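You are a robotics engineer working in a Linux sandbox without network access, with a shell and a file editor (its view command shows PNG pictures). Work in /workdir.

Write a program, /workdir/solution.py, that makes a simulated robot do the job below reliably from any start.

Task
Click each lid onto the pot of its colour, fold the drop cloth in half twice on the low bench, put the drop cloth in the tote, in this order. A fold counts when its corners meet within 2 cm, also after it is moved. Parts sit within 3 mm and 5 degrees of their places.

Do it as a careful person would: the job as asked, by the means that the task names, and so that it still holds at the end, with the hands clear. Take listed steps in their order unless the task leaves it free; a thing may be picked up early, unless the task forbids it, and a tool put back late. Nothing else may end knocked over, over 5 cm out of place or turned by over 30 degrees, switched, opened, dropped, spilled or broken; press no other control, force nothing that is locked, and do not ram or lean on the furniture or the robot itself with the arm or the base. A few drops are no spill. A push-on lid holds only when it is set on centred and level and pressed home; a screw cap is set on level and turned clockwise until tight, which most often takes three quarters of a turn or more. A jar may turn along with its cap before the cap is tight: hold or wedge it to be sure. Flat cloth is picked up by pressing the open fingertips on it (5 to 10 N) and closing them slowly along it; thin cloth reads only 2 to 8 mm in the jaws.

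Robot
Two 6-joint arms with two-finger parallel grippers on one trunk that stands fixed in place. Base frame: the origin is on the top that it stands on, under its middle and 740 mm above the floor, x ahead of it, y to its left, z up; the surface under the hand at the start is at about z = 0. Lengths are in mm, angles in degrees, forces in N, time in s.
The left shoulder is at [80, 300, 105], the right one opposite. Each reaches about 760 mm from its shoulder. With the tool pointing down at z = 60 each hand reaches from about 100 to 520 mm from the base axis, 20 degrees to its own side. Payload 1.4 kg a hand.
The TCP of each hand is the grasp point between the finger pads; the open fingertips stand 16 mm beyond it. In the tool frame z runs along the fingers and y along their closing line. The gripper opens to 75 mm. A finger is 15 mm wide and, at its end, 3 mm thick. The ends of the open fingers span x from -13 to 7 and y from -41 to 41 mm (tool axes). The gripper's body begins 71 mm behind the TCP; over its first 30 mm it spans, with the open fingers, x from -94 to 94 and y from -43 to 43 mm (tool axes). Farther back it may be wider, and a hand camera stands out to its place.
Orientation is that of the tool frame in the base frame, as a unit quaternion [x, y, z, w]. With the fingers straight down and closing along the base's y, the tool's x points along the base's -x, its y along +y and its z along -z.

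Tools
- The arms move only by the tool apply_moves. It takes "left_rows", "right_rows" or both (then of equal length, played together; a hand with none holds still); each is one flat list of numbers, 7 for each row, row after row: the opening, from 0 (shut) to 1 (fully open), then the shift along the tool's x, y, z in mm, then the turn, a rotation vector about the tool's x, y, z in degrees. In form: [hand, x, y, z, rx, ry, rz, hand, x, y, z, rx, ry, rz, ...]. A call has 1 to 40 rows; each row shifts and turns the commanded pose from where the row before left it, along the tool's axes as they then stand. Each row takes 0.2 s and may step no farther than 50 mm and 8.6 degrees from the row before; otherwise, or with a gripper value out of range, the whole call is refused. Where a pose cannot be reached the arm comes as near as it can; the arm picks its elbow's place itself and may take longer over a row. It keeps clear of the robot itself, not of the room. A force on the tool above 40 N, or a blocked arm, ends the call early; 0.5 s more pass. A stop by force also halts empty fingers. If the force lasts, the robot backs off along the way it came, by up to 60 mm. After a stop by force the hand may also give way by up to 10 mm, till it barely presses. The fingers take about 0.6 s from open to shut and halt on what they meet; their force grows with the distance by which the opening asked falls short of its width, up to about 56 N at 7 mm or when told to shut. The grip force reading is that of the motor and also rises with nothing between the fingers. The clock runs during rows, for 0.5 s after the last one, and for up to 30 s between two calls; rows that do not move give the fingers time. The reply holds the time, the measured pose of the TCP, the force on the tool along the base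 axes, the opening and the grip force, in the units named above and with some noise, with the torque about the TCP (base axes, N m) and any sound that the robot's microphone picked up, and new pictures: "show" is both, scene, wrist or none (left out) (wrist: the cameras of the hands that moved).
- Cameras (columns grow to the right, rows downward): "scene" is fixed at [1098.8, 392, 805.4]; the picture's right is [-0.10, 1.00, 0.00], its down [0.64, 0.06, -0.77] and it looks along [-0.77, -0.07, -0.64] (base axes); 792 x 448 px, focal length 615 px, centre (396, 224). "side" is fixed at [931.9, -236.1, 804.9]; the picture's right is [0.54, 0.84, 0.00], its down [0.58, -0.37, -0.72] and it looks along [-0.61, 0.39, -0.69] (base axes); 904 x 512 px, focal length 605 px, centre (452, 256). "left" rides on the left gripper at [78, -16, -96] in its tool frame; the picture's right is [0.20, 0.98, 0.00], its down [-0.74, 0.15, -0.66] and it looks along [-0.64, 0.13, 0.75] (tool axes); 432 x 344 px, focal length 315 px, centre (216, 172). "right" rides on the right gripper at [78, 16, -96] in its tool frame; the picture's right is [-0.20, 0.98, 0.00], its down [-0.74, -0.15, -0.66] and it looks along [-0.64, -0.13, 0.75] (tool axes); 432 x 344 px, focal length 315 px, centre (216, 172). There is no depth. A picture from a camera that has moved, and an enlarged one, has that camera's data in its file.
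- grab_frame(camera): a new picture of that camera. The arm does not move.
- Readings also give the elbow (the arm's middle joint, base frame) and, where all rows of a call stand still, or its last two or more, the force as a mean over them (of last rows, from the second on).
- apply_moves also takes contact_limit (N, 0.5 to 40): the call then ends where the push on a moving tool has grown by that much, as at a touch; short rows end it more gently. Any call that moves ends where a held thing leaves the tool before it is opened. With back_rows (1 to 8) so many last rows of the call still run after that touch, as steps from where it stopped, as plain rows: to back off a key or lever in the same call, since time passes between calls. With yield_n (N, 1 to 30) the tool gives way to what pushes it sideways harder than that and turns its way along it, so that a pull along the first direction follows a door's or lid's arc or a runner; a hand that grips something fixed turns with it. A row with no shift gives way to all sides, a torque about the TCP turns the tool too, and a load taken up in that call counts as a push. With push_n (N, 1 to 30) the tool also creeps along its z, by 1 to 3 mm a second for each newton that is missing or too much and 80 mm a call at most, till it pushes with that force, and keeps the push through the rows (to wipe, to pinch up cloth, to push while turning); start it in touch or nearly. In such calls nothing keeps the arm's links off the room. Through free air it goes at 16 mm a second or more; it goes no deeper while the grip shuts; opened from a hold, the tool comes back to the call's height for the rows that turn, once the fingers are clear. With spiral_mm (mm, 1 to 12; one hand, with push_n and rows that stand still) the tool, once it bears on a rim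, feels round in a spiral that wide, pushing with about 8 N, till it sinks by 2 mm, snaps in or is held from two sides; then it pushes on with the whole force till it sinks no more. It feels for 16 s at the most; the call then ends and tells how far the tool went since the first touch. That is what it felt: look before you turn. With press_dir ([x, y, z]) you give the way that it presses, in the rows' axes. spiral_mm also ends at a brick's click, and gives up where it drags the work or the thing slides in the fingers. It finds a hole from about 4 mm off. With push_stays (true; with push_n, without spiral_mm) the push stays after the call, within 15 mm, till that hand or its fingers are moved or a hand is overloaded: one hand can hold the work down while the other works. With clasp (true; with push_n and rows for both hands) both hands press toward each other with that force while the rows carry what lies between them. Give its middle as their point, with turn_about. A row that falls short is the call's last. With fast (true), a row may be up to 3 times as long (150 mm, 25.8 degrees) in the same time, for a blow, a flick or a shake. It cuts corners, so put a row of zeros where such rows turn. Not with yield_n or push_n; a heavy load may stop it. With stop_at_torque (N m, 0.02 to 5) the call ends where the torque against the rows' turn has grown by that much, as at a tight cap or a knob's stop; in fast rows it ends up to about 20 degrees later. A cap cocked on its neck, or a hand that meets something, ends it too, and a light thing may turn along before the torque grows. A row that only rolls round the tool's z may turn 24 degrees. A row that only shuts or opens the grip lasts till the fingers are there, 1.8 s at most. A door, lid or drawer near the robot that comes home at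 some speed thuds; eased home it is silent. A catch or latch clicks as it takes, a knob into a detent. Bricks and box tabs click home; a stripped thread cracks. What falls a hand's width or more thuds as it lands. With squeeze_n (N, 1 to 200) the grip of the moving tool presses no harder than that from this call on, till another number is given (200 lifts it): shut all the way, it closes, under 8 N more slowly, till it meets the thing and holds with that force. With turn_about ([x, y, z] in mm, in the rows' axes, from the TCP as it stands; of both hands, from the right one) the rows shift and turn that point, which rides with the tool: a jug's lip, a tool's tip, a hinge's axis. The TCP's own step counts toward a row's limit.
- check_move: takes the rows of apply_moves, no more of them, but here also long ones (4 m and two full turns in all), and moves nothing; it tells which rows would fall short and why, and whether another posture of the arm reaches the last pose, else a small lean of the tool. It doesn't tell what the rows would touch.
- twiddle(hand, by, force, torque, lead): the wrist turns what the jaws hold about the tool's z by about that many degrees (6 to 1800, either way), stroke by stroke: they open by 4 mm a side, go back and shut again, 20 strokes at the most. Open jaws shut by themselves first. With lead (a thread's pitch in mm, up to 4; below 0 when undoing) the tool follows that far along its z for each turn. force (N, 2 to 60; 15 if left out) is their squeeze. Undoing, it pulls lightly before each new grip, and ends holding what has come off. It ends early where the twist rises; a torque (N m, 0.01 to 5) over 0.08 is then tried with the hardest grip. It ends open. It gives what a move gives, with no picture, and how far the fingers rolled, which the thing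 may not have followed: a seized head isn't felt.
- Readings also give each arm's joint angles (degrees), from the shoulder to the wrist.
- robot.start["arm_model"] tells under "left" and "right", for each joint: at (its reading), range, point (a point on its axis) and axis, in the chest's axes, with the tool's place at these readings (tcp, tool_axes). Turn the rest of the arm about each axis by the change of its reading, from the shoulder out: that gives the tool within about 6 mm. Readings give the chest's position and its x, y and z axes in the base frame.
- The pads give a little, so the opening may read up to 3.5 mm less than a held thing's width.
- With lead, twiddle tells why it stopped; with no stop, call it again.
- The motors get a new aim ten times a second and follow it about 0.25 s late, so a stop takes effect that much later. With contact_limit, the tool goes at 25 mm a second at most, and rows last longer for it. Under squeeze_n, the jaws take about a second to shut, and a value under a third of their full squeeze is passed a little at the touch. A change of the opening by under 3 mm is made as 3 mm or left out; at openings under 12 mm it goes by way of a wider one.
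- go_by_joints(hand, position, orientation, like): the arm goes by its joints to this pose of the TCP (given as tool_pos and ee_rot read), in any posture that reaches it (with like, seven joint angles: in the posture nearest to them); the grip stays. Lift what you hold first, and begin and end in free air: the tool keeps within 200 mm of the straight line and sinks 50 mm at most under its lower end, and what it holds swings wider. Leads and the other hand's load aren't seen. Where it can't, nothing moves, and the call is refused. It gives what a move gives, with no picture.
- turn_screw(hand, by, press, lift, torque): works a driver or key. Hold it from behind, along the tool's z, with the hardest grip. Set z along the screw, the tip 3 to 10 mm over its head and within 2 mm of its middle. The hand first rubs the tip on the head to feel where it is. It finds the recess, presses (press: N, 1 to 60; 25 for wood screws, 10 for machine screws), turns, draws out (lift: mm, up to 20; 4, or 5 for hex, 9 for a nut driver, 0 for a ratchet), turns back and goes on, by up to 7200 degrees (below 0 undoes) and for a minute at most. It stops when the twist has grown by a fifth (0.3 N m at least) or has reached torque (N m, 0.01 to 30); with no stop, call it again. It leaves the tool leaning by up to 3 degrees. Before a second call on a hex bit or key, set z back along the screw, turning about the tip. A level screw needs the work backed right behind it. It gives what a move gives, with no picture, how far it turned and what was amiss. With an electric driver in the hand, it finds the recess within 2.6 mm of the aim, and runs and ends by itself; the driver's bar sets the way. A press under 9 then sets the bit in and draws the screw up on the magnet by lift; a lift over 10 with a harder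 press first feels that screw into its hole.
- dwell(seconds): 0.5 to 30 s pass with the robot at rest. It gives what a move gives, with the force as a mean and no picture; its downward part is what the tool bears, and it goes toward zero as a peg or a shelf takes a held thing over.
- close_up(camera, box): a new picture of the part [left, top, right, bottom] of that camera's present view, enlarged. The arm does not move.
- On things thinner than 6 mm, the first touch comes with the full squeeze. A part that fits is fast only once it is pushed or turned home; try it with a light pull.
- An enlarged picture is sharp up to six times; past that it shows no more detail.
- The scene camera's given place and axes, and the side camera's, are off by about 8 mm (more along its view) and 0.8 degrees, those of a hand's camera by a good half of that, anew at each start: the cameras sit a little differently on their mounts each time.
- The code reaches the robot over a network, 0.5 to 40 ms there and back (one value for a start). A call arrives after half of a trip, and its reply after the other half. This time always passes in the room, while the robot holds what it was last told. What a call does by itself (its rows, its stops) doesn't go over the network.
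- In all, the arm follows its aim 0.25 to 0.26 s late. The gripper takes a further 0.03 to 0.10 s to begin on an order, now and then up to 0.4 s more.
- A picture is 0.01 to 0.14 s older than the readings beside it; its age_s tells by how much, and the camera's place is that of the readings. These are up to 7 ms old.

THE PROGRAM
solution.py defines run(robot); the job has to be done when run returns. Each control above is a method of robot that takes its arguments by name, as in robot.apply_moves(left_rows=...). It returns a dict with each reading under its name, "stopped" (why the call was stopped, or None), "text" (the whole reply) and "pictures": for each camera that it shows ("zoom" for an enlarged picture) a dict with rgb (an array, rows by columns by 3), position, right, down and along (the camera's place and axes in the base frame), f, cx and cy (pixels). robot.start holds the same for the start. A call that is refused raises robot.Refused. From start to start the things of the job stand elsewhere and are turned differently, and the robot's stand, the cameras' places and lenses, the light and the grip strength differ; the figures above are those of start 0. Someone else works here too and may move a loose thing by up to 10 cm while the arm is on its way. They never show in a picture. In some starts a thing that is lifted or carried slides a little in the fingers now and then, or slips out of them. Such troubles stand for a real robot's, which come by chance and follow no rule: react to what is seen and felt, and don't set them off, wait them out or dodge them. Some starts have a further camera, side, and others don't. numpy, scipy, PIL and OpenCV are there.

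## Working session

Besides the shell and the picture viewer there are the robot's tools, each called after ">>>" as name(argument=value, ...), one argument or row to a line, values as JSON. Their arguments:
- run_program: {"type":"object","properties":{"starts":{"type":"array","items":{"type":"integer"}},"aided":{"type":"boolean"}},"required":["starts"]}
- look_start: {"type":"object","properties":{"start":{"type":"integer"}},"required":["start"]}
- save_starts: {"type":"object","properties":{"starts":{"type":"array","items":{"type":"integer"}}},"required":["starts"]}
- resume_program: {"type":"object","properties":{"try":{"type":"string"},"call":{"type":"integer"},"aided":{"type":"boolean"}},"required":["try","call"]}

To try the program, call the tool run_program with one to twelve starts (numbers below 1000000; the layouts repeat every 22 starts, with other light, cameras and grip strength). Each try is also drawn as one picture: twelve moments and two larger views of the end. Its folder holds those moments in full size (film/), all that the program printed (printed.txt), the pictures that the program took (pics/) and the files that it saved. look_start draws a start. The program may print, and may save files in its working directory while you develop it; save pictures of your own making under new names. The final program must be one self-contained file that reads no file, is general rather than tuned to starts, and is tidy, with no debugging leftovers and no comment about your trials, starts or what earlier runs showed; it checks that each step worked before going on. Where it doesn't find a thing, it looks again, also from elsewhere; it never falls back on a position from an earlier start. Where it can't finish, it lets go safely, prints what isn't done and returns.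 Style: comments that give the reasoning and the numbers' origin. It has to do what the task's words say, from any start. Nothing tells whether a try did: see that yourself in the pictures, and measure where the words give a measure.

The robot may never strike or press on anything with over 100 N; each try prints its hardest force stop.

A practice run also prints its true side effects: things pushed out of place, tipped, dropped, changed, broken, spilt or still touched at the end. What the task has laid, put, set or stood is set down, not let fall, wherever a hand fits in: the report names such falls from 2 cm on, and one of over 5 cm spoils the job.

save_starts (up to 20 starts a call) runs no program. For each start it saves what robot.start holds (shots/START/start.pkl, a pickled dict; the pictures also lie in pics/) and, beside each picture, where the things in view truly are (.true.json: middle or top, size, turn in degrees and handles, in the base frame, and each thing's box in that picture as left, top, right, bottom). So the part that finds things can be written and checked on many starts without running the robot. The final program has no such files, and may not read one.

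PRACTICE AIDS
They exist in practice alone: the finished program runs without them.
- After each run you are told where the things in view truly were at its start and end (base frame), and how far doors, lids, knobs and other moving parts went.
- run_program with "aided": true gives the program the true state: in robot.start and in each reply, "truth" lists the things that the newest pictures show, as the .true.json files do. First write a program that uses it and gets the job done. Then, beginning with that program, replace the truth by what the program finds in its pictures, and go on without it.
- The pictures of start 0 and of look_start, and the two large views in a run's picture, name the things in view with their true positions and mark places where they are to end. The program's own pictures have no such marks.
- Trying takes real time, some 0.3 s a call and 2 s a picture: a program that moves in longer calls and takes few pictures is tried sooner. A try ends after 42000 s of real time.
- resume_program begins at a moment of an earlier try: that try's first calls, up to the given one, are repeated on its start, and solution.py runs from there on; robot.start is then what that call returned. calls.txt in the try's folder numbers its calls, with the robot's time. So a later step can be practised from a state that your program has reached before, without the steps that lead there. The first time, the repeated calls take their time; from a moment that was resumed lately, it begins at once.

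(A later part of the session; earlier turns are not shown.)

```bash
cd /workdir; cp -r src bak/src_070; cat > /tmp/e.py <<'EOF'
from sub import *
sub('d_survey.py','''        shots = self.fixed_shots(box_corners(tote + 30 * UP, [280, 260, 30]))
        found, sure = max((seek_tote(shot, tote) for shot in shots), key=lambda pair: pair[1],
                          default=(None, 0))
        if sure > 0.5:
            self.tote = found
            for shot in shots:
                for reach in (20, 10, 4):
                    seen = match_all(shot, [found], reach)
                    adjust(self.sightings + seen, [found.pose, *self.cameras.values()], 2)
                self.sightings += seen

''','''        self.find_tote(tote)
''')
sub('d_survey.py','''    def survey(self):
''','''    def find_tote(self, around):
        """Whether the fixed cameras show the tote about there."""
        shots = self.fixed_shots(box_corners(around + 30 * UP, [280, 260, 30]))
        found, sure = max((seek_tote(shot, around) for shot in shots), key=lambda pair: pair[1],
                          default=(None, 0))
        if sure > 0.5:
            self.things = [thing for thing in self.things if thing is not self.tote] + [found]
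            self.tote = found
            for shot in shots:
                for reach in (20, 10, 4):
                    seen = match_all(shot, [found], reach)
                    adjust(self.sightings + seen, [found.pose, *self.cameras.values()], 2)
                self.sightings += seen
        note('tote', sure, found and found.place)
        return sure > 0.5

    def look_for_tote(self):
        """Looks where the tote was seen, or else over the whole bench."""
        for anew in (not self.tote, True):
            around = densest(self.fixed_shots(), ("blue",), 90) if anew else self.tote.place
            self.among([Layer(100)], lambda: self.park(square_round(around, 150, 100, 30)))
            if self.find_tote(around):
                return
        raise Trouble("the tote is not in sight")

    def survey(self):
''')
sub('i_fold.py','''    def take_stack(self, arm, corner, pinch, **options):
        """Pinches all the layers at a corner that lies about there. Gives the corner as seen."""
        for _ in range(4):''','''    def left_behind(self, arm, corner):
        """Raises a pinch, inward so that it draws at nothing, and looks whether a lower layer
        still lies there."""
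        inward = along(corner.inward)
        self.carry({arm: [arm.tip + 30 * (UP + inward)]}, speed=80)
        chart = self.chart(self.hand_shot(arm), corner.place, 70, 1.0)
        offsets, eye = chart.places - corner.place, chart.shot.place
        wedge = offsets @ inward > np.abs(offsets @ np.cross(UP, inward)) - 8
        # Lines of sight that pass the fingertips on their outer side meet no held cloth.
        passing = chart.places + (eye - chart.places) * arm.tip[2] / eye[2]
        wedge &= (passing - arm.tip) @ inward < -8
        note('behind', chart.cloth[wedge].sum(), 'of', chart.seen[wedge].sum())
        return chart.cloth[wedge].sum() > 40

    def take_stack(self, arm, corner, pinch, layered=False, **options):
        """Pinches all the layers at a corner that lies about there. Gives the corner as seen."""
        for _ in range(5):''')
sub('i_fold.py','''                keep(self, self.hand_shot(arm), 'shut')
                return seen
''','''                if not (layered and self.left_behind(arm, seen)):
                    return seen
                self.set_down_on({arm: seen})
                corner = seen
''')
between('i_fold.py','''        for arm, tip in tips.items():
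            self.settle(arm, tip, 2, 3)
            note('placed', arm.name, arm.tip - tip, 'yaw off', wrap(yaw_of(arm.pose[1]) - lower[arm].inward - arm.hold.yaw)''','''    def fold_once(self):''','''        for arm, tip in tips.items():
            self.settle(arm, tip, 2, 3)
            note('placed', arm.name, arm.tip - tip, 'yaw off', wrap(yaw_of(arm.pose[1]) - lower[arm].inward - arm.hold.yaw) / DEG, 'inset', arm.hold.inset, 'lower', lower[arm])
        see(self, 'placed')
        self.let_go(list(lower), 45)

''')
between('i_fold.py','''    def fold_once(self):''','''    # -- the second fold''','''    def fold_once(self):
        """Gives the two pairs of open corners."""
        frame = self.plan_fold()
        for _ in range(3):
            self.take_short_edge()
            save(self, 'short')
            # Cloth leaves a raised hand upward and loops over, which takes up some 30 mm.
            lower = self.double_over(frame, SHORT, np.full(2, 30.0), self.strain_at_edge)
            if lower:
                break
        else:
            raise Trouble("the cloth's lower edge does not lie flat")
        width = self.change_ends(lower)
        save(self, 'nipped', width=width, frame=frame)
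        lower = self.double_over(frame, width, np.zeros(2), self.strain_of_both_folds)
        if not lower:
            raise Trouble("the cloth's lower edge does not lie flat")
        self.set_down_on(lower)
        see(self, 'folded')
        for arm, corner in lower.items():
            top = self.chart(self.hand_shot(arm), corner.place, 100, 0.75).top_corner(corner)
            note('gap', arm.name, 'top at', top, 'lower', corner.place)
        self.carry({arm: [at_height(arm.tip, 110)] for arm in self.arms})
        save(self, 'once', lower=lower)
        return lower

''')
sub('i_fold.py','''            sags = np.clip(sags + 0.75 * ahead, -20, 85)''','''            sags = np.clip(sags + 0.75 * ahead, -45, 85)''')
sub('i_fold.py','''        corners[near] = self.take_stack(near, corners[near], pinch, spread=15)
''','''        corners[near] = self.take_stack(near, corners[near], pinch, layered=True, spread=15)
''')
sub('i_fold.py','''near.tip + 12 * UP, yaw_of''','''near.tip, yaw_of''')
sub('i_fold.py','''        # The open corners matter most, so the far hand gives way if the side is too short.
        apart = tips[far] - tips[near]
''','''        # The open corners matter most, so the far hand gives way if the side is too short. It
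        # also stays 10 mm back: a top half that overhangs would keep the fingers off the lower.
        apart = tips[far] - 10 * along(side.yaw) - tips[near]
''')
sub('i_fold.py','''            keep(self, self.hand_shot(arm), 'placed')
''','')
sub('i_fold.py','''        self.lower = lower
        save(self, 'twice')
''','''        save(self, 'twice', lower=lower)
''')
between('i_fold.py','''        self.follow({arm: arm.inverse(*pose_line(arm.pose, (arm.pose[0] + 45 * UP''',None,'''            arm.wish = arm.pose[1]
        self.carry({arm: [arm.tip + 45 * UP] for arm in arms}, speed=80)
        self.set_jaws({arm: 45 for arm in arms})
''')
sub('/workdir/dev/devtools.py','''def save(m, name='state'):
    m.sightings = []
''','''def save(m, name='state', **more):
    m.__dict__.update(more); m.sightings = []
''')
sub('/workdir/build.py','(note|keep|see)','(note|keep|see|save)')
sub('/workdir/build.py','def see(*a): pass','def see(*a): pass\\ndef save(*a,**k): pass')
EOF
PYTHONPATH=. python3 /tmp/e.py; cat sub.py | head -20
cat > src/j_stow.py <<'EOF'


# ----------------------------------------------------------------------------
# Stowing: only one arm reaches into the tote. Hung from one hand the layers would fan out,
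# so the hand drags the cloth over the rim, where friction keeps them together.
# ----------------------------------------------------------------------------

# The fingertips' ways in the tote's axes: along its length, toward its far wall, and up. The last
# legs swing the cloth round, till its long side lies along the tote's. Behind the cloth's centre
# trail the open corners; they clear the rim only if the hand stays higher and hooks round more.
WAY_BY_FOLD_END = ((-40, -140, 88), (-30, -20, 80), (10, 62, 55), (118, 78, 22))
WAY_BY_CENTRE = ((-45, -140, 88), (-50, -20, 90), (-25, 72, 90), (110, 84, 85), (122, 84, 22))
HITCH = 180.0  # dragged by a corner, the cloth turns like a trailer of this length


class Stower(Folder):
    def plan_drag(self, arm, stops, trail):
        """Postures for these stops. The hand turns along with the cloth, which at first trails
        at this heading."""
        tail, tip, postures = arm.tip + HITCH * along(trail), arm.tip, [arm.q]
        for stop in stops:
            for tip in np.linspace(tip, stop, 10):
                tail = tip + HITCH * unit(at_height(tail - tip, 0))
            # Out of reach, the hand stays short of its stop.
            for short in (0, 15, 30, 45):
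                with suppress(Trouble):
                    postures.append(self.upright(arm, stop - short * unit(at_height(stop - arm.base, 0)),
                                                 heading(tip - tail), postures[-1]))
                    break
            else:
                raise Trouble("the tote is out of reach")
        return postures

    def cloth_on_rim(self):
        """How long a part of the tote's rim shows its colour to no fixed camera."""
        tote, middle = self.tote, Tote.HALF - Tote.WALL / 2
        turning = np.array([(1, 1), (-1, 1), (-1, -1), (1, -1), (1, 1)]) * middle
        rim = tote.place + np.c_[through(turning, 25), np.full(100, Tote.HEIGHT)] @ tote.axes.T
        seen, blue = np.zeros((2, 100), bool)
        for shot in self.fixed_shots(box_corners(tote.place + 30 * UP, [220, 200, 30])):
            keep(self, shot, 'rim')
            near = rim[:, None] + np.vstack([3 * RING[::12], -6 * UP])
            seen |= shot.sees(rim)
            blue |= shot.sees(rim) & (shot.sample(shot.scores["blue"], near).max(1) > 0.4)
        note('rim', seen.sum(), np.flatnonzero(seen & ~blue))
        return (seen & ~blue).mean() * 4 * middle.sum()

    def stow(self, lower):
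        """Of the two closed corners, the one that points at the tote leads. A pinch there need
        not get every layer, since the folds join them."""
        self.look_for_tote()
        tote = self.tote
        arm = min(self.arms, key=lambda arm: norm(arm.base - tote.place))
        frame, width = self.frame_of(lower)
        if along(frame.yaw) @ (tote.place - frame(0)) > 0:
            corner, inset, way = lower[self.far], 26, WAY_BY_FOLD_END
        else:
            corner, inset, way = Corner(frame(-SHORT / 2), self.inward(self.far, frame)), 20, WAY_BY_CENTRE
        signs = np.sign([tote.axes[:, 0] @ (frame(0) - frame(0, width)),
                         tote.axes[:, 1] @ (tote.place - corner.place), 1])
        stops = at_height(tote.place, 0) + way * signs @ tote.axes.T
        corner = self.take_stack(arm, corner, Pinch(inset, 2 * inset + 17, inset, np.pi), layered=True,
                                 spread=20)
        see(self, 'scooped')
        # The first pull keeps within 60 degrees of the corner's own way, or it would fold it over.
        off = np.clip(wrap(heading(stops[0] - arm.tip) - corner.inward - np.pi), -60 * DEG, 60 * DEG)
        first = corner.place + (inset * along(corner.inward) - 50 * along(corner.inward + off))
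        first = at_height(first, np.clip(110 - self.room(first), 22, 80))
        postures = self.plan_drag(arm, [first, *stops], corner.inward)
        for k in range(1, len(postures)):
            path = through(postures[k - 1:k + 1], 12)
            note('clear', self.clearance(arm, path, touch=30).min())
            if not self.follow({arm: path}, 90, rest=1):
                raise Trouble(f"the cloth was not carried through: {self.stop}")
            see(self, 'stow %d' % k)
        # Raising the hand draws the cloth's tail in.
        for up in (110, 150):
            if self.cloth_on_rim() > 25:
                high = self.upright(arm, at_height(arm.tip, up), yaw_of(arm.pose[1]), arm.q)
                self.follow({arm: through([arm.q, high, arm.q], 12)}, 90, rest=1)
                see(self, 'drawn')
        self.lift_off([arm])
        self.carry({arm: [at_height(arm.tip - 30 * unit(at_height(arm.tip - arm.base, 0)), 130)]})
        self.among(self.drapes(70), lambda: self.park(square_round(tote.place, 150, 100, 30), [arm]))
        see(self, 'stowed')
        return self.cloth_on_rim() <= 25
EOF
cat > src/z_run.py <<'EOF'


# ----------------------------------------------------------------------------
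# The job
# ----------------------------------------------------------------------------

PATIENCE = 2600.0  # s on the robot's clock, after which the cloth gets no new attempt


def put_cloth_away(worker):
    """Gives what could not be done. After a setback the cloth is taken up as it lies."""
    while True:
        try:
            if not any(arm.hold for arm in worker.arms):
                worker.look_for_tote()
            inside = worker.stow(worker.fold_again(worker.fold_once()))
            return [] if inside else ["the cloth hangs over the tote's rim"]
        except Trouble as trouble:
            note('TROUBLE', trouble)
            see(worker, 'trouble')
            worker.regroup()
            if worker.reply["clock"] > PATIENCE:
                for arm in worker.arms:
                    if arm.hold:
                        worker.put_down(arm)
                return [f"the cloth is not folded and stowed: {trouble}"]


def run(robot):
    worker = Stower(robot)
    worker.survey()
    undone = worker.fit_lids()
    save(worker, 'lids')
    undone += put_cloth_away(worker)
    print("Not done: " + "; ".join(undone) if undone else "Done.")
EOF
grep -n "class Layer" -B3 -A10 src/f_hands.py | head -5; grep -n "def among" -A9 src/f_hands.py | head -3
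```

```text
def sub(path,old,new,count=1):
    path='/workdir/src/'+path if '/' not in path else path
    s=open(path).read(); assert old in s,(path,old); open(path,'w').write(s.replace(old,new,count))
def between(path,start,end,new):
    path='/workdir/src/'+path if '/' not in path else path
    s=open(path).read(); a=s.index(start); b=s.index(end,a) if end else len(s); open(path,'w').write(s[:a]+new+s[b:])
38-    return np.where(value < least, np.inf, np.maximum(wanted - value, 0))
39-
40-
41:class Layer:
42-    """Cloth that lies anywhere on the bench up to this height."""
163:    def among(self, cloth, move):
164-        """Makes a free move that also keeps off the cloth."""
165-        things, self.things = self.things, self.things + cloth
```

```bash
cd /workdir; cat > /tmp/e.py <<'EOF'
from sub import *
s=open('/workdir/src/d_survey.py').read();a=s.index('    def look_for_tote');b=s.index('    def survey(self)')
body=s[a:b];open('/workdir/src/d_survey.py','w').write(s[:a]+s[b:])
sub('h_spread.py','''    def frames(self, yaws, step=20.0):''',body+'''    def frames(self, yaws, step=20.0):''')
sub('h_spread.py','''        if not self.tote:
            raise Trouble("the tote is not in sight")
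''','')
between('i_fold.py','''            if lower:
                break
        else:''','''        self.set_down_on(lower)
        see(self, 'folded')''','''            if lower:
                width = self.change_ends(lower)
                save(self, 'nipped', width=width, frame=frame)
                lower = self.double_over(frame, width, np.zeros(2), self.strain_of_both_folds)
            if lower:
                break
        else:
            raise Trouble("the cloth's lower edge does not lie flat")
''')
sub('i_fold.py','''        see(self, 'nipped')
''','''        for arm in self.arms:
            arm.hold.neat = arm.hold.fit = True
        see(self, 'nipped')
''')
EOF
PYTHONPATH=. python3 /tmp/e.py; python3 build.py; cat dev/pl10.py; cat dev/pl.py | head -30
```

```text
from lay import *
lib.note=lambda *a:None
out={}
S=900;k=0.62
ims=[]
for n in range(22):
    m=layout(n);far,near=m.far,m.near
    f=m.plan_fold();side=m.side_of(f);out[n]=(f.origin,f.yaw,f.side)
    im=np.full((560,420,3),255,np.uint8)
    px=lambda p:(int(210+ -0*p[0]+(p[0]-330)*.42),int(330-p[1]*.38))
    def poly(P,c,t=1): cv2.polylines(im,[np.array([px(p) for p in P])],True,c,t)
    b=m.board;poly([b+[sx*155,sy*85,0] for sx,sy in((1,1),(1,-1),(-1,-1),(-1,1))],(0,0,0))
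    t=m.tote;poly([t.place+t.axes@[sx*155,sy*120,0] for sx,sy in((1,1),(1,-1),(-1,-1),(-1,1))],(0,0,255),2)
    Q=[side(200,240),side(200,0),side(35,0),side(35,240)]
    poly(Q,(0,160,0),2);cv2.circle(im,px(Q[0]),5,(255,0,0),-1)
    poly([f(0,0),f(0,330),f(240,330),f(240,0)],(180,180,180))
    for a in m.arms: cv2.circle(im,px(a.base),25,(0,0,0))
    cv2.line(im,px([b[0]+235,-900]),px([b[0]+235,900]),(0,0,0))
    cv2.putText(im,str(n),(5,20),0,.7,(255,0,255),2);ims.append(im[:, 60:380])
    print(n,'V',Q[0][:2],'yaw %.0f'%(side.yaw/DEG),'tote',t.place[:2],'%.0f'%(heading(t.axes[:,0])/DEG),flush=True)
pickle.dump(out,open('folds.pkl','wb'))
ims+= [ims[0]*0]*2
from PIL import Image
Image.fromarray(np.vstack([np.hstack(ims[i:i+8]) for i in (0,8,16)])).resize((1920,1260)).save('/workdir/view/a.png')
# planners on saved states
import sys,pickle,glob,time,numpy as np
import lib
np.set_printoptions(precision=0,suppress=True,linewidth=170)
def state(pat,kind,name='state'):
    class U(pickle.Unpickler):
        def persistent_load(s,n): return None if n=='robot' else getattr(lib,n)
    d=U(open(glob.glob('/workdir/runs/%s/%s.pkl'%(pat,name))[0],'rb')).load()
    m=kind.__new__(kind);m.__dict__.update(d);m.__dict__.setdefault('lid_side',np.array([0,-1.,0]));m.things=m.bodies
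    return m
if __name__=='__main__':
  for st in (1,5,11,15,16,18,31):
    m=state('035_start%d'%st,lib.Spreader);print(st,m.board_pose[0],m.middle,m.near.name);t=time.time()
    for f in (lambda:m.plan_tail(m.near,m.far,530),lambda:m.plan_tail(m.far,m.near,560),m.plan_flaps):
        try: f()
        except lib.Trouble as e: print(e)
    print(time.time()-t)
```

```bash
cd /workdir; cat > /tmp/e.py <<'EOF'
from sub import *
between('j_stow.py','''    def stow(self, lower):''','''        for k in range(1, len(postures)):''','''    def plan_stow(self, lower):
        """Of the two closed corners, the one that points at the tote leads: a pinch there need
        not get every layer, since the folds join them. Gives it, its pinch and the hand's stops."""
        tote, (frame, width) = self.tote, self.frame_of(lower)
        if along(frame.yaw) @ (tote.place - frame(0)) > 0:
            corner, inset, way = lower[self.far], 26, WAY_BY_FOLD_END
        else:
            corner, inset, way = Corner(frame(-SHORT / 2), self.inward(self.far, frame)), 20, WAY_BY_CENTRE
        signs = np.sign([tote.axes[:, 0] @ (frame(0) - frame(0, width)),
                         tote.axes[:, 1] @ (tote.place - corner.place), 1])
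        stops = at_height(tote.place, 0) + way * signs @ tote.axes.T
        # The first pull keeps within 60 degrees of the corner's own way, or it would fold it over.
        off = np.clip(wrap(heading(stops[0] - corner.place) - corner.inward - np.pi), -60 * DEG, 60 * DEG)
        first = corner.place + inset * along(corner.inward) - 50 * along(corner.inward + off)
        first[2] = np.clip(120 - self.room(first), 25, 85)
        return corner, scoop(inset, np.pi), [first, *stops]

    def stow(self, lower):
        """Whether the cloth has come to lie within the tote's walls."""
        self.look_for_tote()
        tote = self.tote
        arm = min(self.arms, key=lambda arm: norm(arm.base - tote.place))
        corner, pinch, stops = self.plan_stow(lower)
        corner = self.take_stack(arm, corner, pinch, layered=True, spread=25)
        see(self, 'scooped')
        postures = self.plan_drag(arm, stops, corner.inward)
''')
sub('h_spread.py','def scoop(inset):','def scoop(inset, yaw=0.0):')
sub('h_spread.py','2 * inset + 17, inset)','2 * inset + 17, inset, yaw)')
EOF
PYTHONPATH=. python3 /tmp/e.py; python3 build.py; cd dev; cat > pl11.py <<'EOF'
from lay import *
lib.note=lambda *a:None
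F=pickle.load(open('folds.pkl','rb'))
for n in range(22):
    m=layout(n,lib.Stower);far,near=m.far,m.near
    side=m.side_of(Frames(*F[n]));edge=Frames(side(200),side.yaw+np.pi,-side.side)
    lower={a:m.corner_of(a,edge,240) for a in m.arms}
    corner,pinch,stops=m.plan_stow(lower);a=m.left;t=m.tote
    m.right.reading=np.array([-60,-32,12,-10,0,0])*DEG
    try:
        tool=m.plan_touch(a,pinch.place(corner),corner.inward+pinch.yaw,opening=pinch.opening,spread=25)
        q=a.for_tip(pinch.place(corner)+30*(UP+along(corner.inward)),tool);a.reading=a.read_angles(q)
        P=m.plan_drag(a,stops,corner.inward)
    except Trouble as e: print(n,corner,e);continue
    path=through(P,12);pl,tl=a.forward(path);tips=pl+tl@TIP
    tail=a.tip+HITCH*along(corner.inward);worst=0
    for tip in tips: tail=tip+HITCH*unit(at_height(tail-tip,0))
    rot=heading(tail-tip)-corner.inward
    Q=np.array([edge(0,240),edge(165,240),edge(0,0),edge(165,0)]);Q=(Q-pinch.place(corner))@turn(2,rot).T+tip
    ax=t.axes*np.sign(t.axes[0,0])
    print(n,corner.place[:2],'yaw off %.0f'%(wrap(yaw_of(tool)-corner.inward-np.pi)/DEG),'tilt',np.arccos(-tl[11::12,2,2])/DEG,'clear',m.clearance(a,path,touch=30).reshape(-1,12).min(1),'end',((tip-t.place)@ax)[:2],'V,M',((Q-t.place)@ax)[:2,:2].ravel(),'z',tips[:,2].reshape(-1,12).min(1))
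EOF
time python3 pl11.py
```

```text
0 [510. 267.] yaw off 0 tilt [ 6.  6. 18. 36. 48.] clear [54. 32. 24. 45.  5.] end [118.  78.] V,M [-103.   57.  -75. -105.] z [25. 31. 80. 55. 22.]
1 [443.  53.] yaw off -5 tilt [18. 12.  6.  6. 30. 42.] clear [18. 20. 27. 47. 22.  1.] end [122.  84.] V,M [ -93.  -82. -104.   83.] z [32. 54. 87. 90. 84. 22.]
2 [462.  36.] yaw off 0 tilt [18. 18. nan  6. 24. 30.] clear [24. 25. 26. 47. 24.  1.] end [122.  84.] V,M [-101.  -71. -104.   94.] z [33. 59. 87. 90. 85. 22.]
3 [510. 187.] yaw off 0 tilt [ 6.  0.  6. 12. 36.] clear [53. 30. 26. 32.  7.] end [118.  78.] V,M [-104.   83.  -94.  -82.] z [25. 31. 80. 55. 22.]
4 [540. 178.] yaw off 0 tilt [ 6.  6.  6. 18. 36.] clear [53. 30. 26. 34.  7.] end [118.  78.] V,M [-104.   80.  -92.  -85.] z [25. 32. 80. 55. 22.]
5 [443.  46.] yaw off -5 tilt [ 6.  6.  6.  6. 30. 36.] clear [36. 29. 26. 44. 21.  2.] end [122.  84.] V,M [-106.  -63. -104.  102.] z [34. 71. 88. 90. 85. 22.]
6 Corner([547.  -8.] in -120 angle 90 straight 0.00 hems [0. 0.]) the cloth lies out of the left hand's reach
7 [500. 235.] yaw off 0 tilt [nan  6. 12. 30. 42.] clear [55. 28. 28. 47.  9.] end [118.  78.] V,M [-101.   40.  -60. -120.] z [25. 32. 80. 55. 22.]
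8 Corner([547. -10.] in -120 angle 90 straight 0.00 hems [0. 0.]) the cloth lies out of the left hand's reach
9 [510. 267.] yaw off 0 tilt [ 6.  6. 12. 30. 48.] clear [54. 32. 26. 43.  7.] end [118.  78.] V,M [-104.   66.  -82.  -97.] z [25. 31. 80. 55. 22.]
10 [462.  34.] yaw off 0 tilt [12. 12.  0.  6. 30. 36.] clear [33. 31. 27. 46. 24.  4.] end [122.  84.] V,M [-102.  -70. -104.   95.] z [34. 62. 88. 90. 84. 22.]
11 [518. 161.] yaw off 0 tilt [ 6.  0. 12. 24. 42.] clear [54. 30. 26. 41.  9.] end [118.  78.] V,M [-103.   49.  -68. -112.] z [25. 32. 80. 55. 22.]
12 [518. 163.] yaw off 0 tilt [ 6.  0. 12. 30. 42.] clear [54. 28. 26. 46. 10.] end [118.  78.] V,M [-100.   35.  -55. -124.] z [25. 32. 80. 55. 22.]
13 [540. 240.] yaw off 0 tilt [ 6. 12. 24. 36. 54.] clear [53. 29. 22. 39. 11.] end [118.  78.] V,M [-104.   79.  -92.  -85.] z [25. 31. 80. 55. 22.]
14 [482.  65.] yaw off 5 tilt [12. 12.  0.  6. 24. 36.] clear [28. 30. 27. 47. 24.  2.] end [122.  84.] V,M [-101.  -71. -104.   94.] z [32. 51. 88. 90. 85. 22.]
15 [490. 285.] yaw off 0 tilt [ 0.  6. 18. 36. 48.] clear [55. 31. 25. 44. 10.] end [118.  78.] V,M [-103.   57.  -74. -106.] z [25. 31. 80. 55. 22.]
16 [518. 128.] yaw off 0 tilt [ 6.  6. 12. 18. 42.] clear [53. 30. 26. 33.  9.] end [118.  78.] V,M [-104.   83.  -94.  -82.] z [25. 32. 80. 55. 22.]
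17 [500. 228.] yaw off 0 tilt [ 0.  0.  6. 18. 36.] clear [55. 29. 28. 40.  6.] end [118.  78.] V,M [-103.   50.  -68. -111.] z [25. 33. 80. 55. 22.]
18 [490. 238.] yaw off 0 tilt [ 0.  0. 12. 30. 42.] clear [55. 29. 26. 45. 10.] end [118.  78.] V,M [-102.   49.  -67. -112.] z [25. 31. 80. 55. 22.]
19 [488. 101.] yaw off 0 tilt [ 6.  6.  6. 12. 36.] clear [54. 29. 26. 31.  8.] end [118.  78.] V,M [-104.   94. -102.  -71.] z [25. 32. 80. 55. 22.]
20 [482.  51.] yaw off 5 tilt [12. 24.  0.  6. 24. 30.] clear [19. 22. 23. 47. 24.  1.] end [122.  84.] V,M [ -97.  -76. -104.   89.] z [32. 42. 86. 90. 85. 22.]
21 [510. 269.] yaw off 0 tilt [ 6.  0. 12. 24. 42.] clear [54. 29. 26. 41. 10.] end [118.  78.] V,M [-103.   50.  -69. -111.] z [25. 31. 80. 55. 22.]/workdir/dev/pl11.py:21: RuntimeWarning: invalid value encountered in arccos
  print(n,corner.place[:2],'yaw off %.0f'%(wrap(yaw_of(tool)-corner.inward-np.pi)/DEG),'tilt',np.arccos(-tl[11::12,2,2])/DEG,'clear',m.clearance(a,path,touch=30).reshape(-1,12).min(1),'end',((tip-t.place)@ax)[:2],'V,M',((Q-t.place)@ax)[:2,:2].ravel(),'z',tips[:,2].reshape(-1,12).min(1))

real	0m3.006s
user	0m2.950s
sys	0m0.154s
```

```bash
cd /workdir; cat > /tmp/e.py <<'EOF'
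from sub import *
sub('i_fold.py','''    def strain_of_both_folds(self, frames):
        side = self.side_of(frames)
        return self.strain_at_edge(frames) + self.strain_at_end(frames) + sum(
            self.strain_at_corner(arm, side, HALF_LONG, nip(2, -side.side)) for arm in self.arms)
''','''    def lead_corner(self, edge):
        """The cloth that is folded twice is dragged by the closed corner that points at the tote:
        a pinch there need not get every layer, since the folds join them. That is the first
        fold's end if the open edge faces the tote, else the cloth's centre."""
        if self.near is self.stower:
            return self.corner_of(self.far, edge, HALF_LONG), scoop(26, np.pi)
        return Corner(edge(SHORT / 2), self.inward(self.near, edge) + np.pi), scoop(20, np.pi)

    def strain_of_both_folds(self, frames):
        side = self.side_of(frames)
        corner, pinch = self.lead_corner(Frames(side(DRAGGED + 10), side.yaw + np.pi, -side.side))
        stowing = self.strain_at_bench(self.stower, pinch.place(corner), corner.inward + pinch.yaw,
                                       opening=pinch.opening, alone=True)[0]
        return self.strain_at_edge(frames) + self.strain_at_end(frames) + stowing + sum(
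            self.strain_at_corner(arm, side, HALF_LONG, nip(2, -side.side)) for arm in self.arms)
''')
sub('h_spread.py','''    def look_for_tote(self):''','''    @property
    def stower(self):
        return min(self.arms, key=lambda arm: norm(arm.base - self.tote.place))

    def look_for_tote(self):''')
between('j_stow.py','''        """Of the two closed corners''','''        signs = np.sign''','''        """Gives the corner that leads, its pinch and the hand's stops."""
        tote, (frame, width) = self.tote, self.frame_of(lower)
        corner, pinch = self.lead_corner(Frames(frame.origin, frame.yaw + np.pi, -frame.side))
        way = WAY_BY_FOLD_END if self.near is self.stower else WAY_BY_CENTRE
''')
sub('j_stow.py','corner.place + inset * along(corner.inward) - 50','pinch.place(corner) - 50')
sub('j_stow.py','return corner, scoop(inset, np.pi), [first','return corner, pinch, [first')
sub('j_stow.py','''        tote = self.tote
        arm = min(self.arms, key=lambda arm: norm(arm.base - tote.place))
''','''        tote, arm = self.tote, self.stower
''')
sub('j_stow.py','(118, 78, 22))','(118, 78, 25))')
sub('j_stow.py','(122, 84, 22))','(118, 80, 26))')
sub('j_stow.py','layered=True, spread=25)','layered=True, spread=40)')
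EOF
PYTHONPATH=. python3 /tmp/e.py; python3 build.py; cd dev; sed -i 's/spread=25/spread=40/; s/np.arccos(-tl\[11::12,2,2\])/np.arccos(np.clip(-tl[11::12,2,2],-1,1))/' pl11.py; time python3 pl10.py; python3 pl11.py
```

```text
0 V [285. 349.] yaw 70 tote [348. 734.] 2
1 V [ 335. -220.] yaw -50 tote [486. 257.] -14
2 V [ 317. -227.] yaw -60 tote [467. 241.] -2
3 V [285. 269.] yaw 70 tote [373. 594.] 16
4 V [315. 260.] yaw 70 tote [398. 597.] 15
5 V [ 317. -226.] yaw -60 tote [507. 243.] -2
0 [510. 267.] yaw off 0 tilt [ 6.  6. 18. 36. 48.] clear [54. 32. 24. 45.  6.] end [118.  78.] V,M [-103.   57.  -75. -105.] z [25. 31. 80. 55. 25.]
1 [443.  53.] yaw off -5 tilt [18. 12.  6.  6. 30. 30.] clear [18. 20. 27. 47. 22.  3.] end [118.  80.] V,M [ -97.  -86. -108.   78.] z [32. 54. 87. 90. 84. 26.]
2 [462.  36.] yaw off 0 tilt [18. 18.  0.  6. 24. 24.] clear [24. 25. 26. 47. 24.  4.] end [118.  80.] V,M [-105.  -76. -108.   89.] z [33. 59. 87. 90. 85. 26.]
3 [510. 187.] yaw off 0 tilt [ 6.  0.  6. 12. 30.] clear [53. 30. 26. 32.  6.] end [118.  78.] V,M [-104.   83.  -94.  -82.] z [25. 31. 80. 55. 25.]
4 [540. 178.] yaw off 0 tilt [ 6.  6.  6. 18. 36.] clear [53. 30. 26. 34.  8.] end [118.  78.] V,M [-104.   80.  -92.  -85.] z [25. 32. 80. 55. 25.]
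5 [443.  46.] yaw off -5 tilt [ 6.  6.  6.  6. 30. 36.] clear [36. 29. 26. 44. 21.  6.] end [118.  80.] V,M [-110.  -67. -108.   98.] z [34. 71. 88. 90. 85. 26.]
6 Corner([547.  -8.] in 240 angle 90 straight 0.00 hems [0. 0.]) the cloth lies out of the left hand's reach
7 [500. 235.] yaw off 0 tilt [ 0.  6. 12. 30. 42.] clear [55. 28. 28. 47.  9.] end [118.  78.] V,M [-101.   40.  -60. -120.] z [25. 32. 80. 55. 25.]
8 Corner([547. -10.] in 240 angle 90 straight 0.00 hems [0. 0.]) the cloth lies out of the left hand's reach
9 [510. 267.] yaw off 0 tilt [ 6.  6. 12. 30. 48.] clear [54. 32. 26. 43. 10.] end [118.  78.] V,M [-104.   66.  -81.  -98.] z [25. 31. 80. 55. 25.]
10 [462.  34.] yaw off 0 tilt [12. 12.  0.  6. 30. 36.] clear [33. 31. 27. 46. 24.  8.] end [118.  80.] V,M [-106.  -74. -108.   91.] z [34. 62. 88. 90. 84. 26.]
11 [518. 161.] yaw off 0 tilt [ 6.  0. 12. 24. 42.] clear [54. 30. 26. 41.  9.] end [118.  78.] V,M [-103.   49.  -68. -112.] z [25. 32. 80. 55. 25.]
12 [518. 163.] yaw off 0 tilt [ 6.  0. 12. 30. 42.] clear [54. 28. 26. 46. 10.] end [118.  78.] V,M [-100.   35.  -55. -124.] z [25. 32. 80. 55. 25.]
13 [540. 240.] yaw off 0 tilt [ 6. 12. 24. 36. 54.] clear [53. 29. 22. 39. 11.] end [118.  78.] V,M [-104.   79.  -92.  -85.] z [25. 31. 80. 55. 25.]
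14 [482.  65.] yaw off 5 tilt [12. 12.  0.  6. 24. 24.] clear [28. 30. 27. 47. 24.  3.] end [118.  80.] V,M [-105.  -75. -108.   90.] z [32. 51. 88. 90. 85. 26.]
15 [490. 285.] yaw off 0 tilt [ 0.  6. 18. 36. 48.] clear [55. 31. 25. 44. 10.] end [118.  78.] V,M [-103.   57.  -74. -106.] z [25. 31. 80. 55. 25.]
16 [518. 128.] yaw off 0 tilt [ 6.  6. 12. 18. 42.] clear [53. 30. 26. 33. 10.] end [118.  78.] V,M [-104.   83.  -94.  -82.] z [25. 32. 80. 55. 25.]
17 [500. 228.] yaw off 0 tilt [ 0.  0.  6. 18. 36.] clear [55. 29. 28. 40.  7.] end [118.  78.] V,M [-103.   50.  -68. -111.] z [25. 33. 80. 55. 25.]
18 [490. 238.] yaw off 0 tilt [ 0.  0. 12. 30. 42.] clear [55. 29. 26. 45. 10.] end [118.  78.] V,M [-102.   49.  -67. -112.] z [25. 31. 80. 55. 25.]
19 [488. 101.] yaw off 0 tilt [ 6.  6.  6. 12. 36.] clear [54. 29. 26. 31.  9.] end [118.  78.] V,M [-104.   94. -102.  -71.] z [25. 32. 80. 55. 25.]
20 [482.  51.] yaw off 5 tilt [12. 24.  0.  6. 24. 24.] clear [19. 22. 23. 47. 24.  4.] end [118.  80.] V,M [-101.  -81. -108.   84.] z [32. 42. 86. 90. 85. 26.]
21 [510. 269.] yaw off 0 tilt [ 6.  0. 12. 24. 42.] clear [54. 29. 26. 41. 10.] end [118.  78.] V,M [-103.   50.  -68. -111.] z [25. 31. 80. 55. 25.]Traceback (most recent call last):
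  File "/workdir/dev/pl10.py", line 8, in <module>
    f=m.plan_fold();side=m.side_of(f);out[n]=(f.origin,f.yaw,f.side)
  File "/workdir/dev/lib.py", line 2651, in plan_fold
    return cheapest(self.frames(np.arange(-45, 46, 5), 10), lying, holding, folding)
  File "/workdir/dev/lib.py", line 2112, in cheapest
    raise Trouble("the arms find no room for the cloth")
lib.Trouble: the arms find no room for the cloth

real	0m11.198s
user	0m10.757s
sys	0m0.437s
```

```bash
cd /workdir; cat > /tmp/e.py <<'EOF'
from sub import *
between('i_fold.py','''    def lead_corner(self, edge):''','''    def plan_fold(self):''','''    def strain_of_both_folds(self, frames):
        side = self.side_of(frames)
        return self.strain_at_edge(frames) + self.strain_at_end(frames) + sum(
            self.strain_at_corner(arm, side, HALF_LONG, nip(2, -side.side)) for arm in self.arms)

''')
between('h_spread.py','''    @property
    def stower(self):''','''    def look_for_tote(self):''','')
between('j_stow.py','''    def plan_stow(self, lower):''','''        signs = np.sign''','''    def plan_stow(self, arm, lower):
        """Of the two closed corners, the one that points at the tote leads: a pinch there need
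        not get every layer, since the folds join them. Gives it, its pinch and the hand's stops."""
        tote, (frame, width) = self.tote, self.frame_of(lower)
        if along(frame.yaw) @ (tote.place - frame(0)) > 0:
            corner, inset, way = lower[self.far], 26, WAY_BY_FOLD_END
        else:
            corner, inset, way = Corner(frame(-SHORT / 2), self.inward(self.far, frame)), 20, WAY_BY_CENTRE
        # A hand that has to lean out sideways to the corner can only nip it.
        pinches = [scoop(inset, np.pi), nip(3, 1), nip(3, -1)]
        costs = [self.strain_at_bench(arm, pinch.place(corner), corner.inward + pinch.yaw,
                                      opening=pinch.opening, alone=True)[0][0] for pinch in pinches]
        pinch = pinches[np.argmin(np.add(costs, [0, 15, 15]))]
''')
sub('j_stow.py','''        tote, arm = self.tote, self.stower
        corner, pinch, stops = self.plan_stow(lower)
''','''        tote = self.tote
        arm = min(self.arms, key=lambda arm: norm(arm.base - tote.place))
        corner, pinch, stops = self.plan_stow(arm, lower)
''')
sub('j_stow.py','heading(tip - tail), postures[-1]))','heading(tail - tip) + arm.hold.yaw, postures[-1]))')
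sub('/workdir/dev/pl11.py','m.plan_stow(lower)','m.plan_stow(m.left,lower)')
sub('/workdir/dev/pl11.py','        P=m.plan_drag','        a.hold=Hold(a,corner,pinch);P=m.plan_drag')
sub('/workdir/dev/pl11.py',"'yaw off %.0f'%(wrap(yaw_of(tool)-corner.inward-np.pi)/DEG)","'yaw %.0f'%(wrap(yaw_of(tool)-corner.inward)/DEG),pinch.opening")
EOF
PYTHONPATH=. python3 /tmp/e.py; python3 build.py; cd dev; python3 pl11.py | egrep '^(1|2|5|6|8|10|14|20|0) '; cd ..; cat exp/lab_drag.py - <<'EOF' | sh mk.sh
def main(robot):
    m,frame,width,T=setup(robot);a=m.left
    c=Corner(frame(-170),frame.yaw+np.pi/4)
    c=m.take_stack(a,c,nip(3,-1),layered=True,spread=20);see(m,'nipped');note(spread(m),'o',a.opening,'yaw',yaw_of(a.pose[1])/DEG)
    drag(m,a,[V(480,5,25),V(540,20,40),V(590,100,60)]);finish(m,a)
EOF
```

```text
0 [510. 267.] yaw -180 69 tilt [ 6.  6. 18. 36. 48.] clear [54. 32. 24. 45.  6.] end [118.  78.] V,M [-103.   57.  -75. -105.] z [25. 31. 80. 55. 25.]
1 [443.  53.] yaw 175 57 tilt [ 6.  0.  6.  6. 30. 30.] clear [34. 30. 28. 45. 22.  3.] end [118.  80.] V,M [ -97.  -86. -108.   78.] z [33. 54. 88. 90. 84. 26.]
2 [462.  36.] yaw -180 57 tilt [18. 18.  0.  6. 24. 24.] clear [24. 25. 26. 47. 24.  4.] end [118.  80.] V,M [-105.  -76. -108.   89.] z [33. 59. 87. 90. 85. 26.]
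5 [443.  46.] yaw 175 57 tilt [ 6.  6.  6.  6. 36. 42.] clear [37. 28. 26. 43. 19.  6.] end [118.  80.] V,M [-110.  -67. -108.   98.] z [34. 71. 88. 90. 81. 26.]
6 [547.  -8.] yaw 95 41 tilt [30. 18. 12. 12. 30. 30.] clear [26. 18. 26. 37. 31. 11.] end [118.  80.] V,M [-117.  -72. -114.   93.] z [34. 71. 88. 90. 83. 26.]
8 [547. -10.] yaw 95 41 tilt [30. 18. 12. 12. 30. 30.] clear [26. 18. 26. 37. 31. 12.] end [118.  80.] V,M [-116.  -74. -114.   91.] z [34. 72. 88. 90. 83. 26.]
10 [462.  34.] yaw -180 57 tilt [12. 12.  0.  6. 30. 36.] clear [33. 31. 27. 46. 24.  8.] end [118.  80.] V,M [-106.  -74. -108.   91.] z [34. 62. 88. 90. 84. 26.]
14 [482.  65.] yaw -175 57 tilt [ 0. 24.  0.  6. 24. 24.] clear [37. 26. 23. 48. 24.  2.] end [118.  80.] V,M [-105.  -75. -108.   90.] z [33. 49. 86. 90. 85. 26.]
20 [482.  51.] yaw -175 57 tilt [ 0.  0.  0.  6. 24. 24.] clear [37. 32. 29. 48. 24.  3.] end [118.  80.] V,M [-101.  -81. -108.   84.] z [32. 42. 88. 90. 85. 26.]
```

>>> resume_program(
  try="062_start4",
  call=723,
  aided=true,
)

```text
start 4: the program crashed; ended at 1245 s after 88 calls; force stops 0; side effects: none; picture: runs/071_start4/film.png
truly, at the start (base frame, mm): pot lid middle [443.0, -173.0, 19.0], turned 68.0 degrees; pot lid middle [553.0, -191.0, 19.0], turned 103.0 degrees; pot lid middle [295.0, -189.0, 19.0], turned 90.0 degrees; pot lid middle [365.0, -215.0, 19.0], turned -74.0 degrees; drop cloth middle [460.0, 177.0, 26.0], its own corners [[374.0, 268.0, 1.0], [449.0, 180.0, 1.0], [391.0, 42.0, 1.0], [525.0, 179.0, 1.0]], 17% lying open; low bench top [250.0, 230.0, 0.0], turned 90.0 degrees; tote top [398.0, 597.0, 4.0], turned 105.0 degrees; paint pot board middle [415.0, -135.0, 9.0], turned 90.0 degrees; paint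 pot strip middle [415.0, -99.0, 33.0], turned 90.0 degrees; tote middle [398.0, 597.0, 30.0], turned 105.0 degrees
truly, at the end (base frame, mm): pot lid middle [443.0, -173.0, 19.0], turned 68.0 degrees; pot lid middle [553.0, -191.0, 19.0], turned 103.0 degrees; pot lid middle [295.0, -189.0, 19.0], turned 90.0 degrees; pot lid middle [365.0, -215.0, 19.0], turned -74.0 degrees; drop cloth middle [392.0, 118.0, 5.0], its own corners [[347.0, 251.0, 3.0], [340.0, 258.0, 11.0], [346.0, 243.0, 15.0], [348.0, 253.0, 1.0]], 26% lying open; low bench top [250.0, 230.0, 0.0], turned 90.0 degrees; tote top [398.0, 597.0, 4.0], turned 105.0 degrees; paint pot strip middle [415.0, -99.0, 33.0], turned 90.0 degrees; paint pot board middle [415.0, -135.0, 9.0], turned 90.0 degrees
Traceback (most recent call last):
  File "solution.py", line 3054, in run
    main(robot if type(robot).__name__ == 'Replay' else Recorder(robot))
    ~~~~^^^^^^^^^^^^^^^^^^^^^^^^^^^^^^^^^^^^^^^^^^^^^^^^^^^^^^^^^^^^^^^^
  File "solution.py", line 3133, in main
    c=m.take_stack(a,c,nip(3,-1),layered=True,spread=20);see(m,'nipped');note(spread(m),'o',a.opening,'yaw',yaw_of(a.pose[1])/DEG)
  File "solution.py", line 2710, in take_stack
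    raise Trouble("a corner of the cloth is not to be had")
<run_path>.Trouble: a corner of the cloth is not to be had
```

```bash
cd /workdir; cat - <<'EOF' | sh mk.sh
def main(robot):
    m=load(robot,'062_start4',Stower,'twice');m.take(robot.start)
    note(m.stow(m.lower))
EOF
```

```text
(no output)
```

>>> resume_program(
  try="062_start4",
  call=723,
  aided=true,
)

```text
start 4: the program ran to its end; ended at 1188 s after 52 calls; force stops 0; side effects: none; picture: runs/072_start4/film.png
truly, at the start (base frame, mm): pot lid middle [443.0, -173.0, 19.0], turned 68.0 degrees; pot lid middle [553.0, -191.0, 19.0], turned 103.0 degrees; pot lid middle [295.0, -189.0, 19.0], turned 90.0 degrees; pot lid middle [365.0, -215.0, 19.0], turned -74.0 degrees; drop cloth middle [460.0, 177.0, 26.0], its own corners [[374.0, 268.0, 1.0], [449.0, 180.0, 1.0], [391.0, 42.0, 1.0], [525.0, 179.0, 1.0]], 17% lying open; low bench top [250.0, 230.0, 0.0], turned 90.0 degrees; tote top [398.0, 597.0, 4.0], turned 105.0 degrees; paint pot board middle [415.0, -135.0, 9.0], turned 90.0 degrees; paint pot strip middle [415.0, -99.0, 33.0], turned 90.0 degrees; tote middle [398.0, 597.0, 30.0], turned 105.0 degrees
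truly, at the end (base frame, mm): pot lid middle [443.0, -173.0, 19.0], turned 68.0 degrees; pot lid middle [553.0, -191.0, 19.0], turned 103.0 degrees; pot lid middle [295.0, -189.0, 19.0], turned 90.0 degrees; pot lid middle [365.0, -215.0, 19.0], turned -74.0 degrees; drop cloth middle [431.0, 641.0, 14.0], its own corners [[304.0, 674.0, 5.0], [293.0, 666.0, 14.0], [302.0, 656.0, 17.0], [302.0, 664.0, 5.0]], 20% lying open; low bench top [250.0, 230.0, 0.0], turned 90.0 degrees; tote top [398.0, 597.0, 4.0], turned 105.0 degrees; tote middle [398.0, 597.0, 30.0], turned 105.0 degrees; paint pot board middle [415.0, -135.0, 9.0], turned 90.0 degrees; paint pot strip middle [415.0, -99.0, 33.0], turned 90.0 degrees
```

```bash
cd /workdir; for r in 071 072; do grep -v carry runs/$r*/notes.txt | cut -c1-200; done; cd dev; python3 ks.py 07[12] 'H|nipped|s2|stowed|rim' 6
```

```text
0:    ! 1135.00 None ['taken']
0: [519.7 166.2   0. ] 60.15 251.89 1
4: stack 0.77 Corner([440.1  30.5] in 111 angle 90 straight 0.00 hems [ 0.6 -1. ]) expected [435.1  18.7   1. ]
4: pinch left Corner([440.1  30.5] in 111 angle 90 straight 0.00 hems [ 0.6 -1. ]) yaw 15.15 lean 10.00
8: pressed [-0.5  1.9 -1.4] [-3.1, 1.5, 6.7] level 6.98
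10: shut [-0.6  6.9  0.2] 2.70 52.60
12: behind 422.4885 of 2257
14: placed left [-0.   0.4 -0.3] yaw off 0.79 inset [24.  -1.9  0. ] lower Corner([440.1  30.5] in 111 angle 90 straight 0.00 hems [ 0.6 -1. ])
16: ## placed t=1157 [[322, 286, 3], [314, 293, 12], [324, 277, 15], [323, 288, 1]] sides [13 19 17  3] [('l', 2, 248, 2.7, 'r')]
21: stack 0.92 Corner([440.6  23. ] in 109 angle 90 straight 0.00 hems [ 0.7 -0.4]) expected [440.1  30.5   1. ]
21: pinch left Corner([440.6  23. ] in 109 angle 90 straight 0.00 hems [ 0.7 -0.4]) yaw 20.77 lean 10.00
25: pressed [-1.6  1.8 -1.3] [-3.3, 2.4, 7.4] level 7.23
27: shut [-0.8  3.9  0. ] 2.70 59.00
29: behind 389.90466 of 2328
31: placed left [ 0.6  0.5 -1.1] yaw off -0.24 inset [24.  -0.5  0. ] lower Corner([440.6  23. ] in 109 angle 90 straight 0.00 hems [ 0.7 -0.4])
33: ## placed t=1178 [[329, 277, 3], [321, 285, 12], [330, 269, 15], [330, 280, 1]] sides [14 18 17  3] [('l', 2, 245, 2.7, 'r')]
38: stack 0.90 Corner([440.   13.4] in 104 angle 90 straight 0.00 hems [ 0.6 -1.1]) expected [440.6  23.    1. ]
38: pinch left Corner([440.   13.4] in 104 angle 90 straight 0.00 hems [ 0.6 -1.1]) yaw 18.77 lean 10.00
42: pressed [-1.4  0.1 -1. ] [0.4, 0.8, 8.1] level 6.88
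44: shut [-1.2  2.8  0.1] 3.40 59.60
46: behind 543.4446 of 2678
48: placed left [ 1.7 -0.1 -0. ] yaw off -0.00 inset [24.   0.5  0. ] lower Corner([440.   13.4] in 104 angle 90 straight 0.00 hems [ 0.6 -1.1])
50: ## placed t=1199 [[334, 271, 3], [326, 278, 11], [334, 262, 15], [335, 273, 1]] sides [13 18 17  3] [('l', 2, 247, 3.1, 'r')]
55: stack 0.85 Corner([442.5   3.3] in 103 angle 90 straight 0.00 hems [-0.1  0.2]) expected [440.   13.4   1. ]
55: pinch left Corner([442.5   3.3] in 103 angle 90 straight 0.00 hems [-0.1  0.2]) yaw 13.63 lean 10.00
60: pressed [ 1.2 -3.3 -1. ] [2.2, -2.5, 11.1] level 6.38
62: shut [1.4 1.2 0.2] 2.70 59.60
64: behind 276.247 of 1798
67: placed left [ 1.3 -0.4 -0.7] yaw off -0.35 inset [24.  -1.6  0. ] lower Corner([442.5   3.3] in 103 angle 90 straight 0.00 hems [-0.1  0.2])
69: ## placed t=1222 [[340, 261, 3], [333, 269, 10], [339, 253, 15], [342, 264, 1]] sides [12 17 18  4] [('l', 2, 247, 2.7, 'r')]
74: stack 0.88 Corner([443.2  -8.4] in 99 angle 90 straight 0.00 hems [ 0.1 -0.2]) expected [442.5   3.3   1. ]
74: pinch left Corner([443.2  -8.4] in 99 angle 90 straight 0.00 hems [ 0.1 -0.2]) yaw 12.94 lean 10.00
78: pressed [-1.4  1.1 -1.3] [-2.6, 2.7, 7.2] level 6.83
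80: shut [-1.4  4.3 -0. ] 3.40 47.30
82: behind 866.3534 of 2616
84: placed left [ 1.5 -0.3  0.2] yaw off -0.34 inset [24.   0.7  0. ] lower Corner([443.2  -8.4] in 99 angle 90 straight 0.00 hems [ 0.1 -0.2])
86: ## placed t=1243 [[347, 251, 3], [340, 258, 11], [346, 243, 15], [348, 253, 1]] sides [12 16 17  3] [('l', 2, 246, 3.4, 'r')]
0:    ! 1135.00 None ['taken']
4: tote 1.00 [377.9 597.6  -0. ]
7: stack 0.69 Corner([518.9 189.8] in 202 angle 90 straight 0.00 hems [0.1 7.9]) expected [519.7 166.2   1. ]
7: pinch left Corner([518.9 189.8] in 202 angle 90 straight 0.00 hems [0.1 7.9]) yaw 15.19 lean 10.00
12: pressed [ 0.8  1.3 -3.9] [-3.3, 1.7, 5.3] level 0.72
14: shut [ 2.5 -3.7 -2.3] 2.70 59.20
16: behind 14.831945 of 209
18: ## scooped t=1159 [[313, 292, 3], [307, 298, 13], [317, 282, 16], [314, 295, 1]] sides [13 19 20  3] [('l', 2, 184, 2.7, 'r')]
18: clear 54.74
21: ## stow 1 t=1161 [[312, 293, 3], [306, 297, 13], [318, 283, 16], [313, 296, 1]] sides [12 18 20  3] [('l', 2, 201, 2.7, 'r')]
21: clear 32.30
24: ## stow 2 t=1166 [[261, 302, 3], [255, 296, 10], [270, 303, 15], [258, 303, 1]] sides [11 17 18  3] [('l', 2, 193, 2.7, 'r')]
24: clear 26.09
27: ## stow 3 t=1168 [[249, 412, 12], [243, 400, 13], [257, 398, 19], [254, 416, 2]] sides [13 15 24 11] [('l', 3, 201, 2.7, 'r')]
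27: clear 39.31
30: ## stow 4 t=1170 [[271, 491, 18], [274, 479, 29], [278, 475, 24], [274, 479, 12]] sides [16  7 13 13] [('l', 0, 202, 2.7, 'r')]
30: clear 17.72
33: ## stow 5 t=1173 [[280, 604, 6], [270, 595, 14], [279, 586, 19], [278, 592, 5]] sides [15 13 15 12] [('l', 0, 214, 2.7, 'r')]
35: rim 85 [ 9 80 81]
38: ## drawn t=1176 [[291, 647, 6], [280, 639, 14], [289, 630, 18], [288, 637, 5]] sides [15 13 14 10] [('l', 0, 185, 2.7, 'r')]
40: rim 86 [82 83 84 85 86 87]
43: ## drawn t=1180 [[304, 674, 5], [293, 666, 14], [301, 656, 17], [302, 664, 5]] sides [16 13 14 10] [('l', 0, 171, 2.7, 'r')]
50: ## stowed t=1188 [[304, 674, 5], [293, 666, 14], [302, 656, 17], [302, 664, 5]] sides [16 13 14 10] []
52: rim 100 [83 84 85 86 87 88 89 90 91]
52: False
20
```

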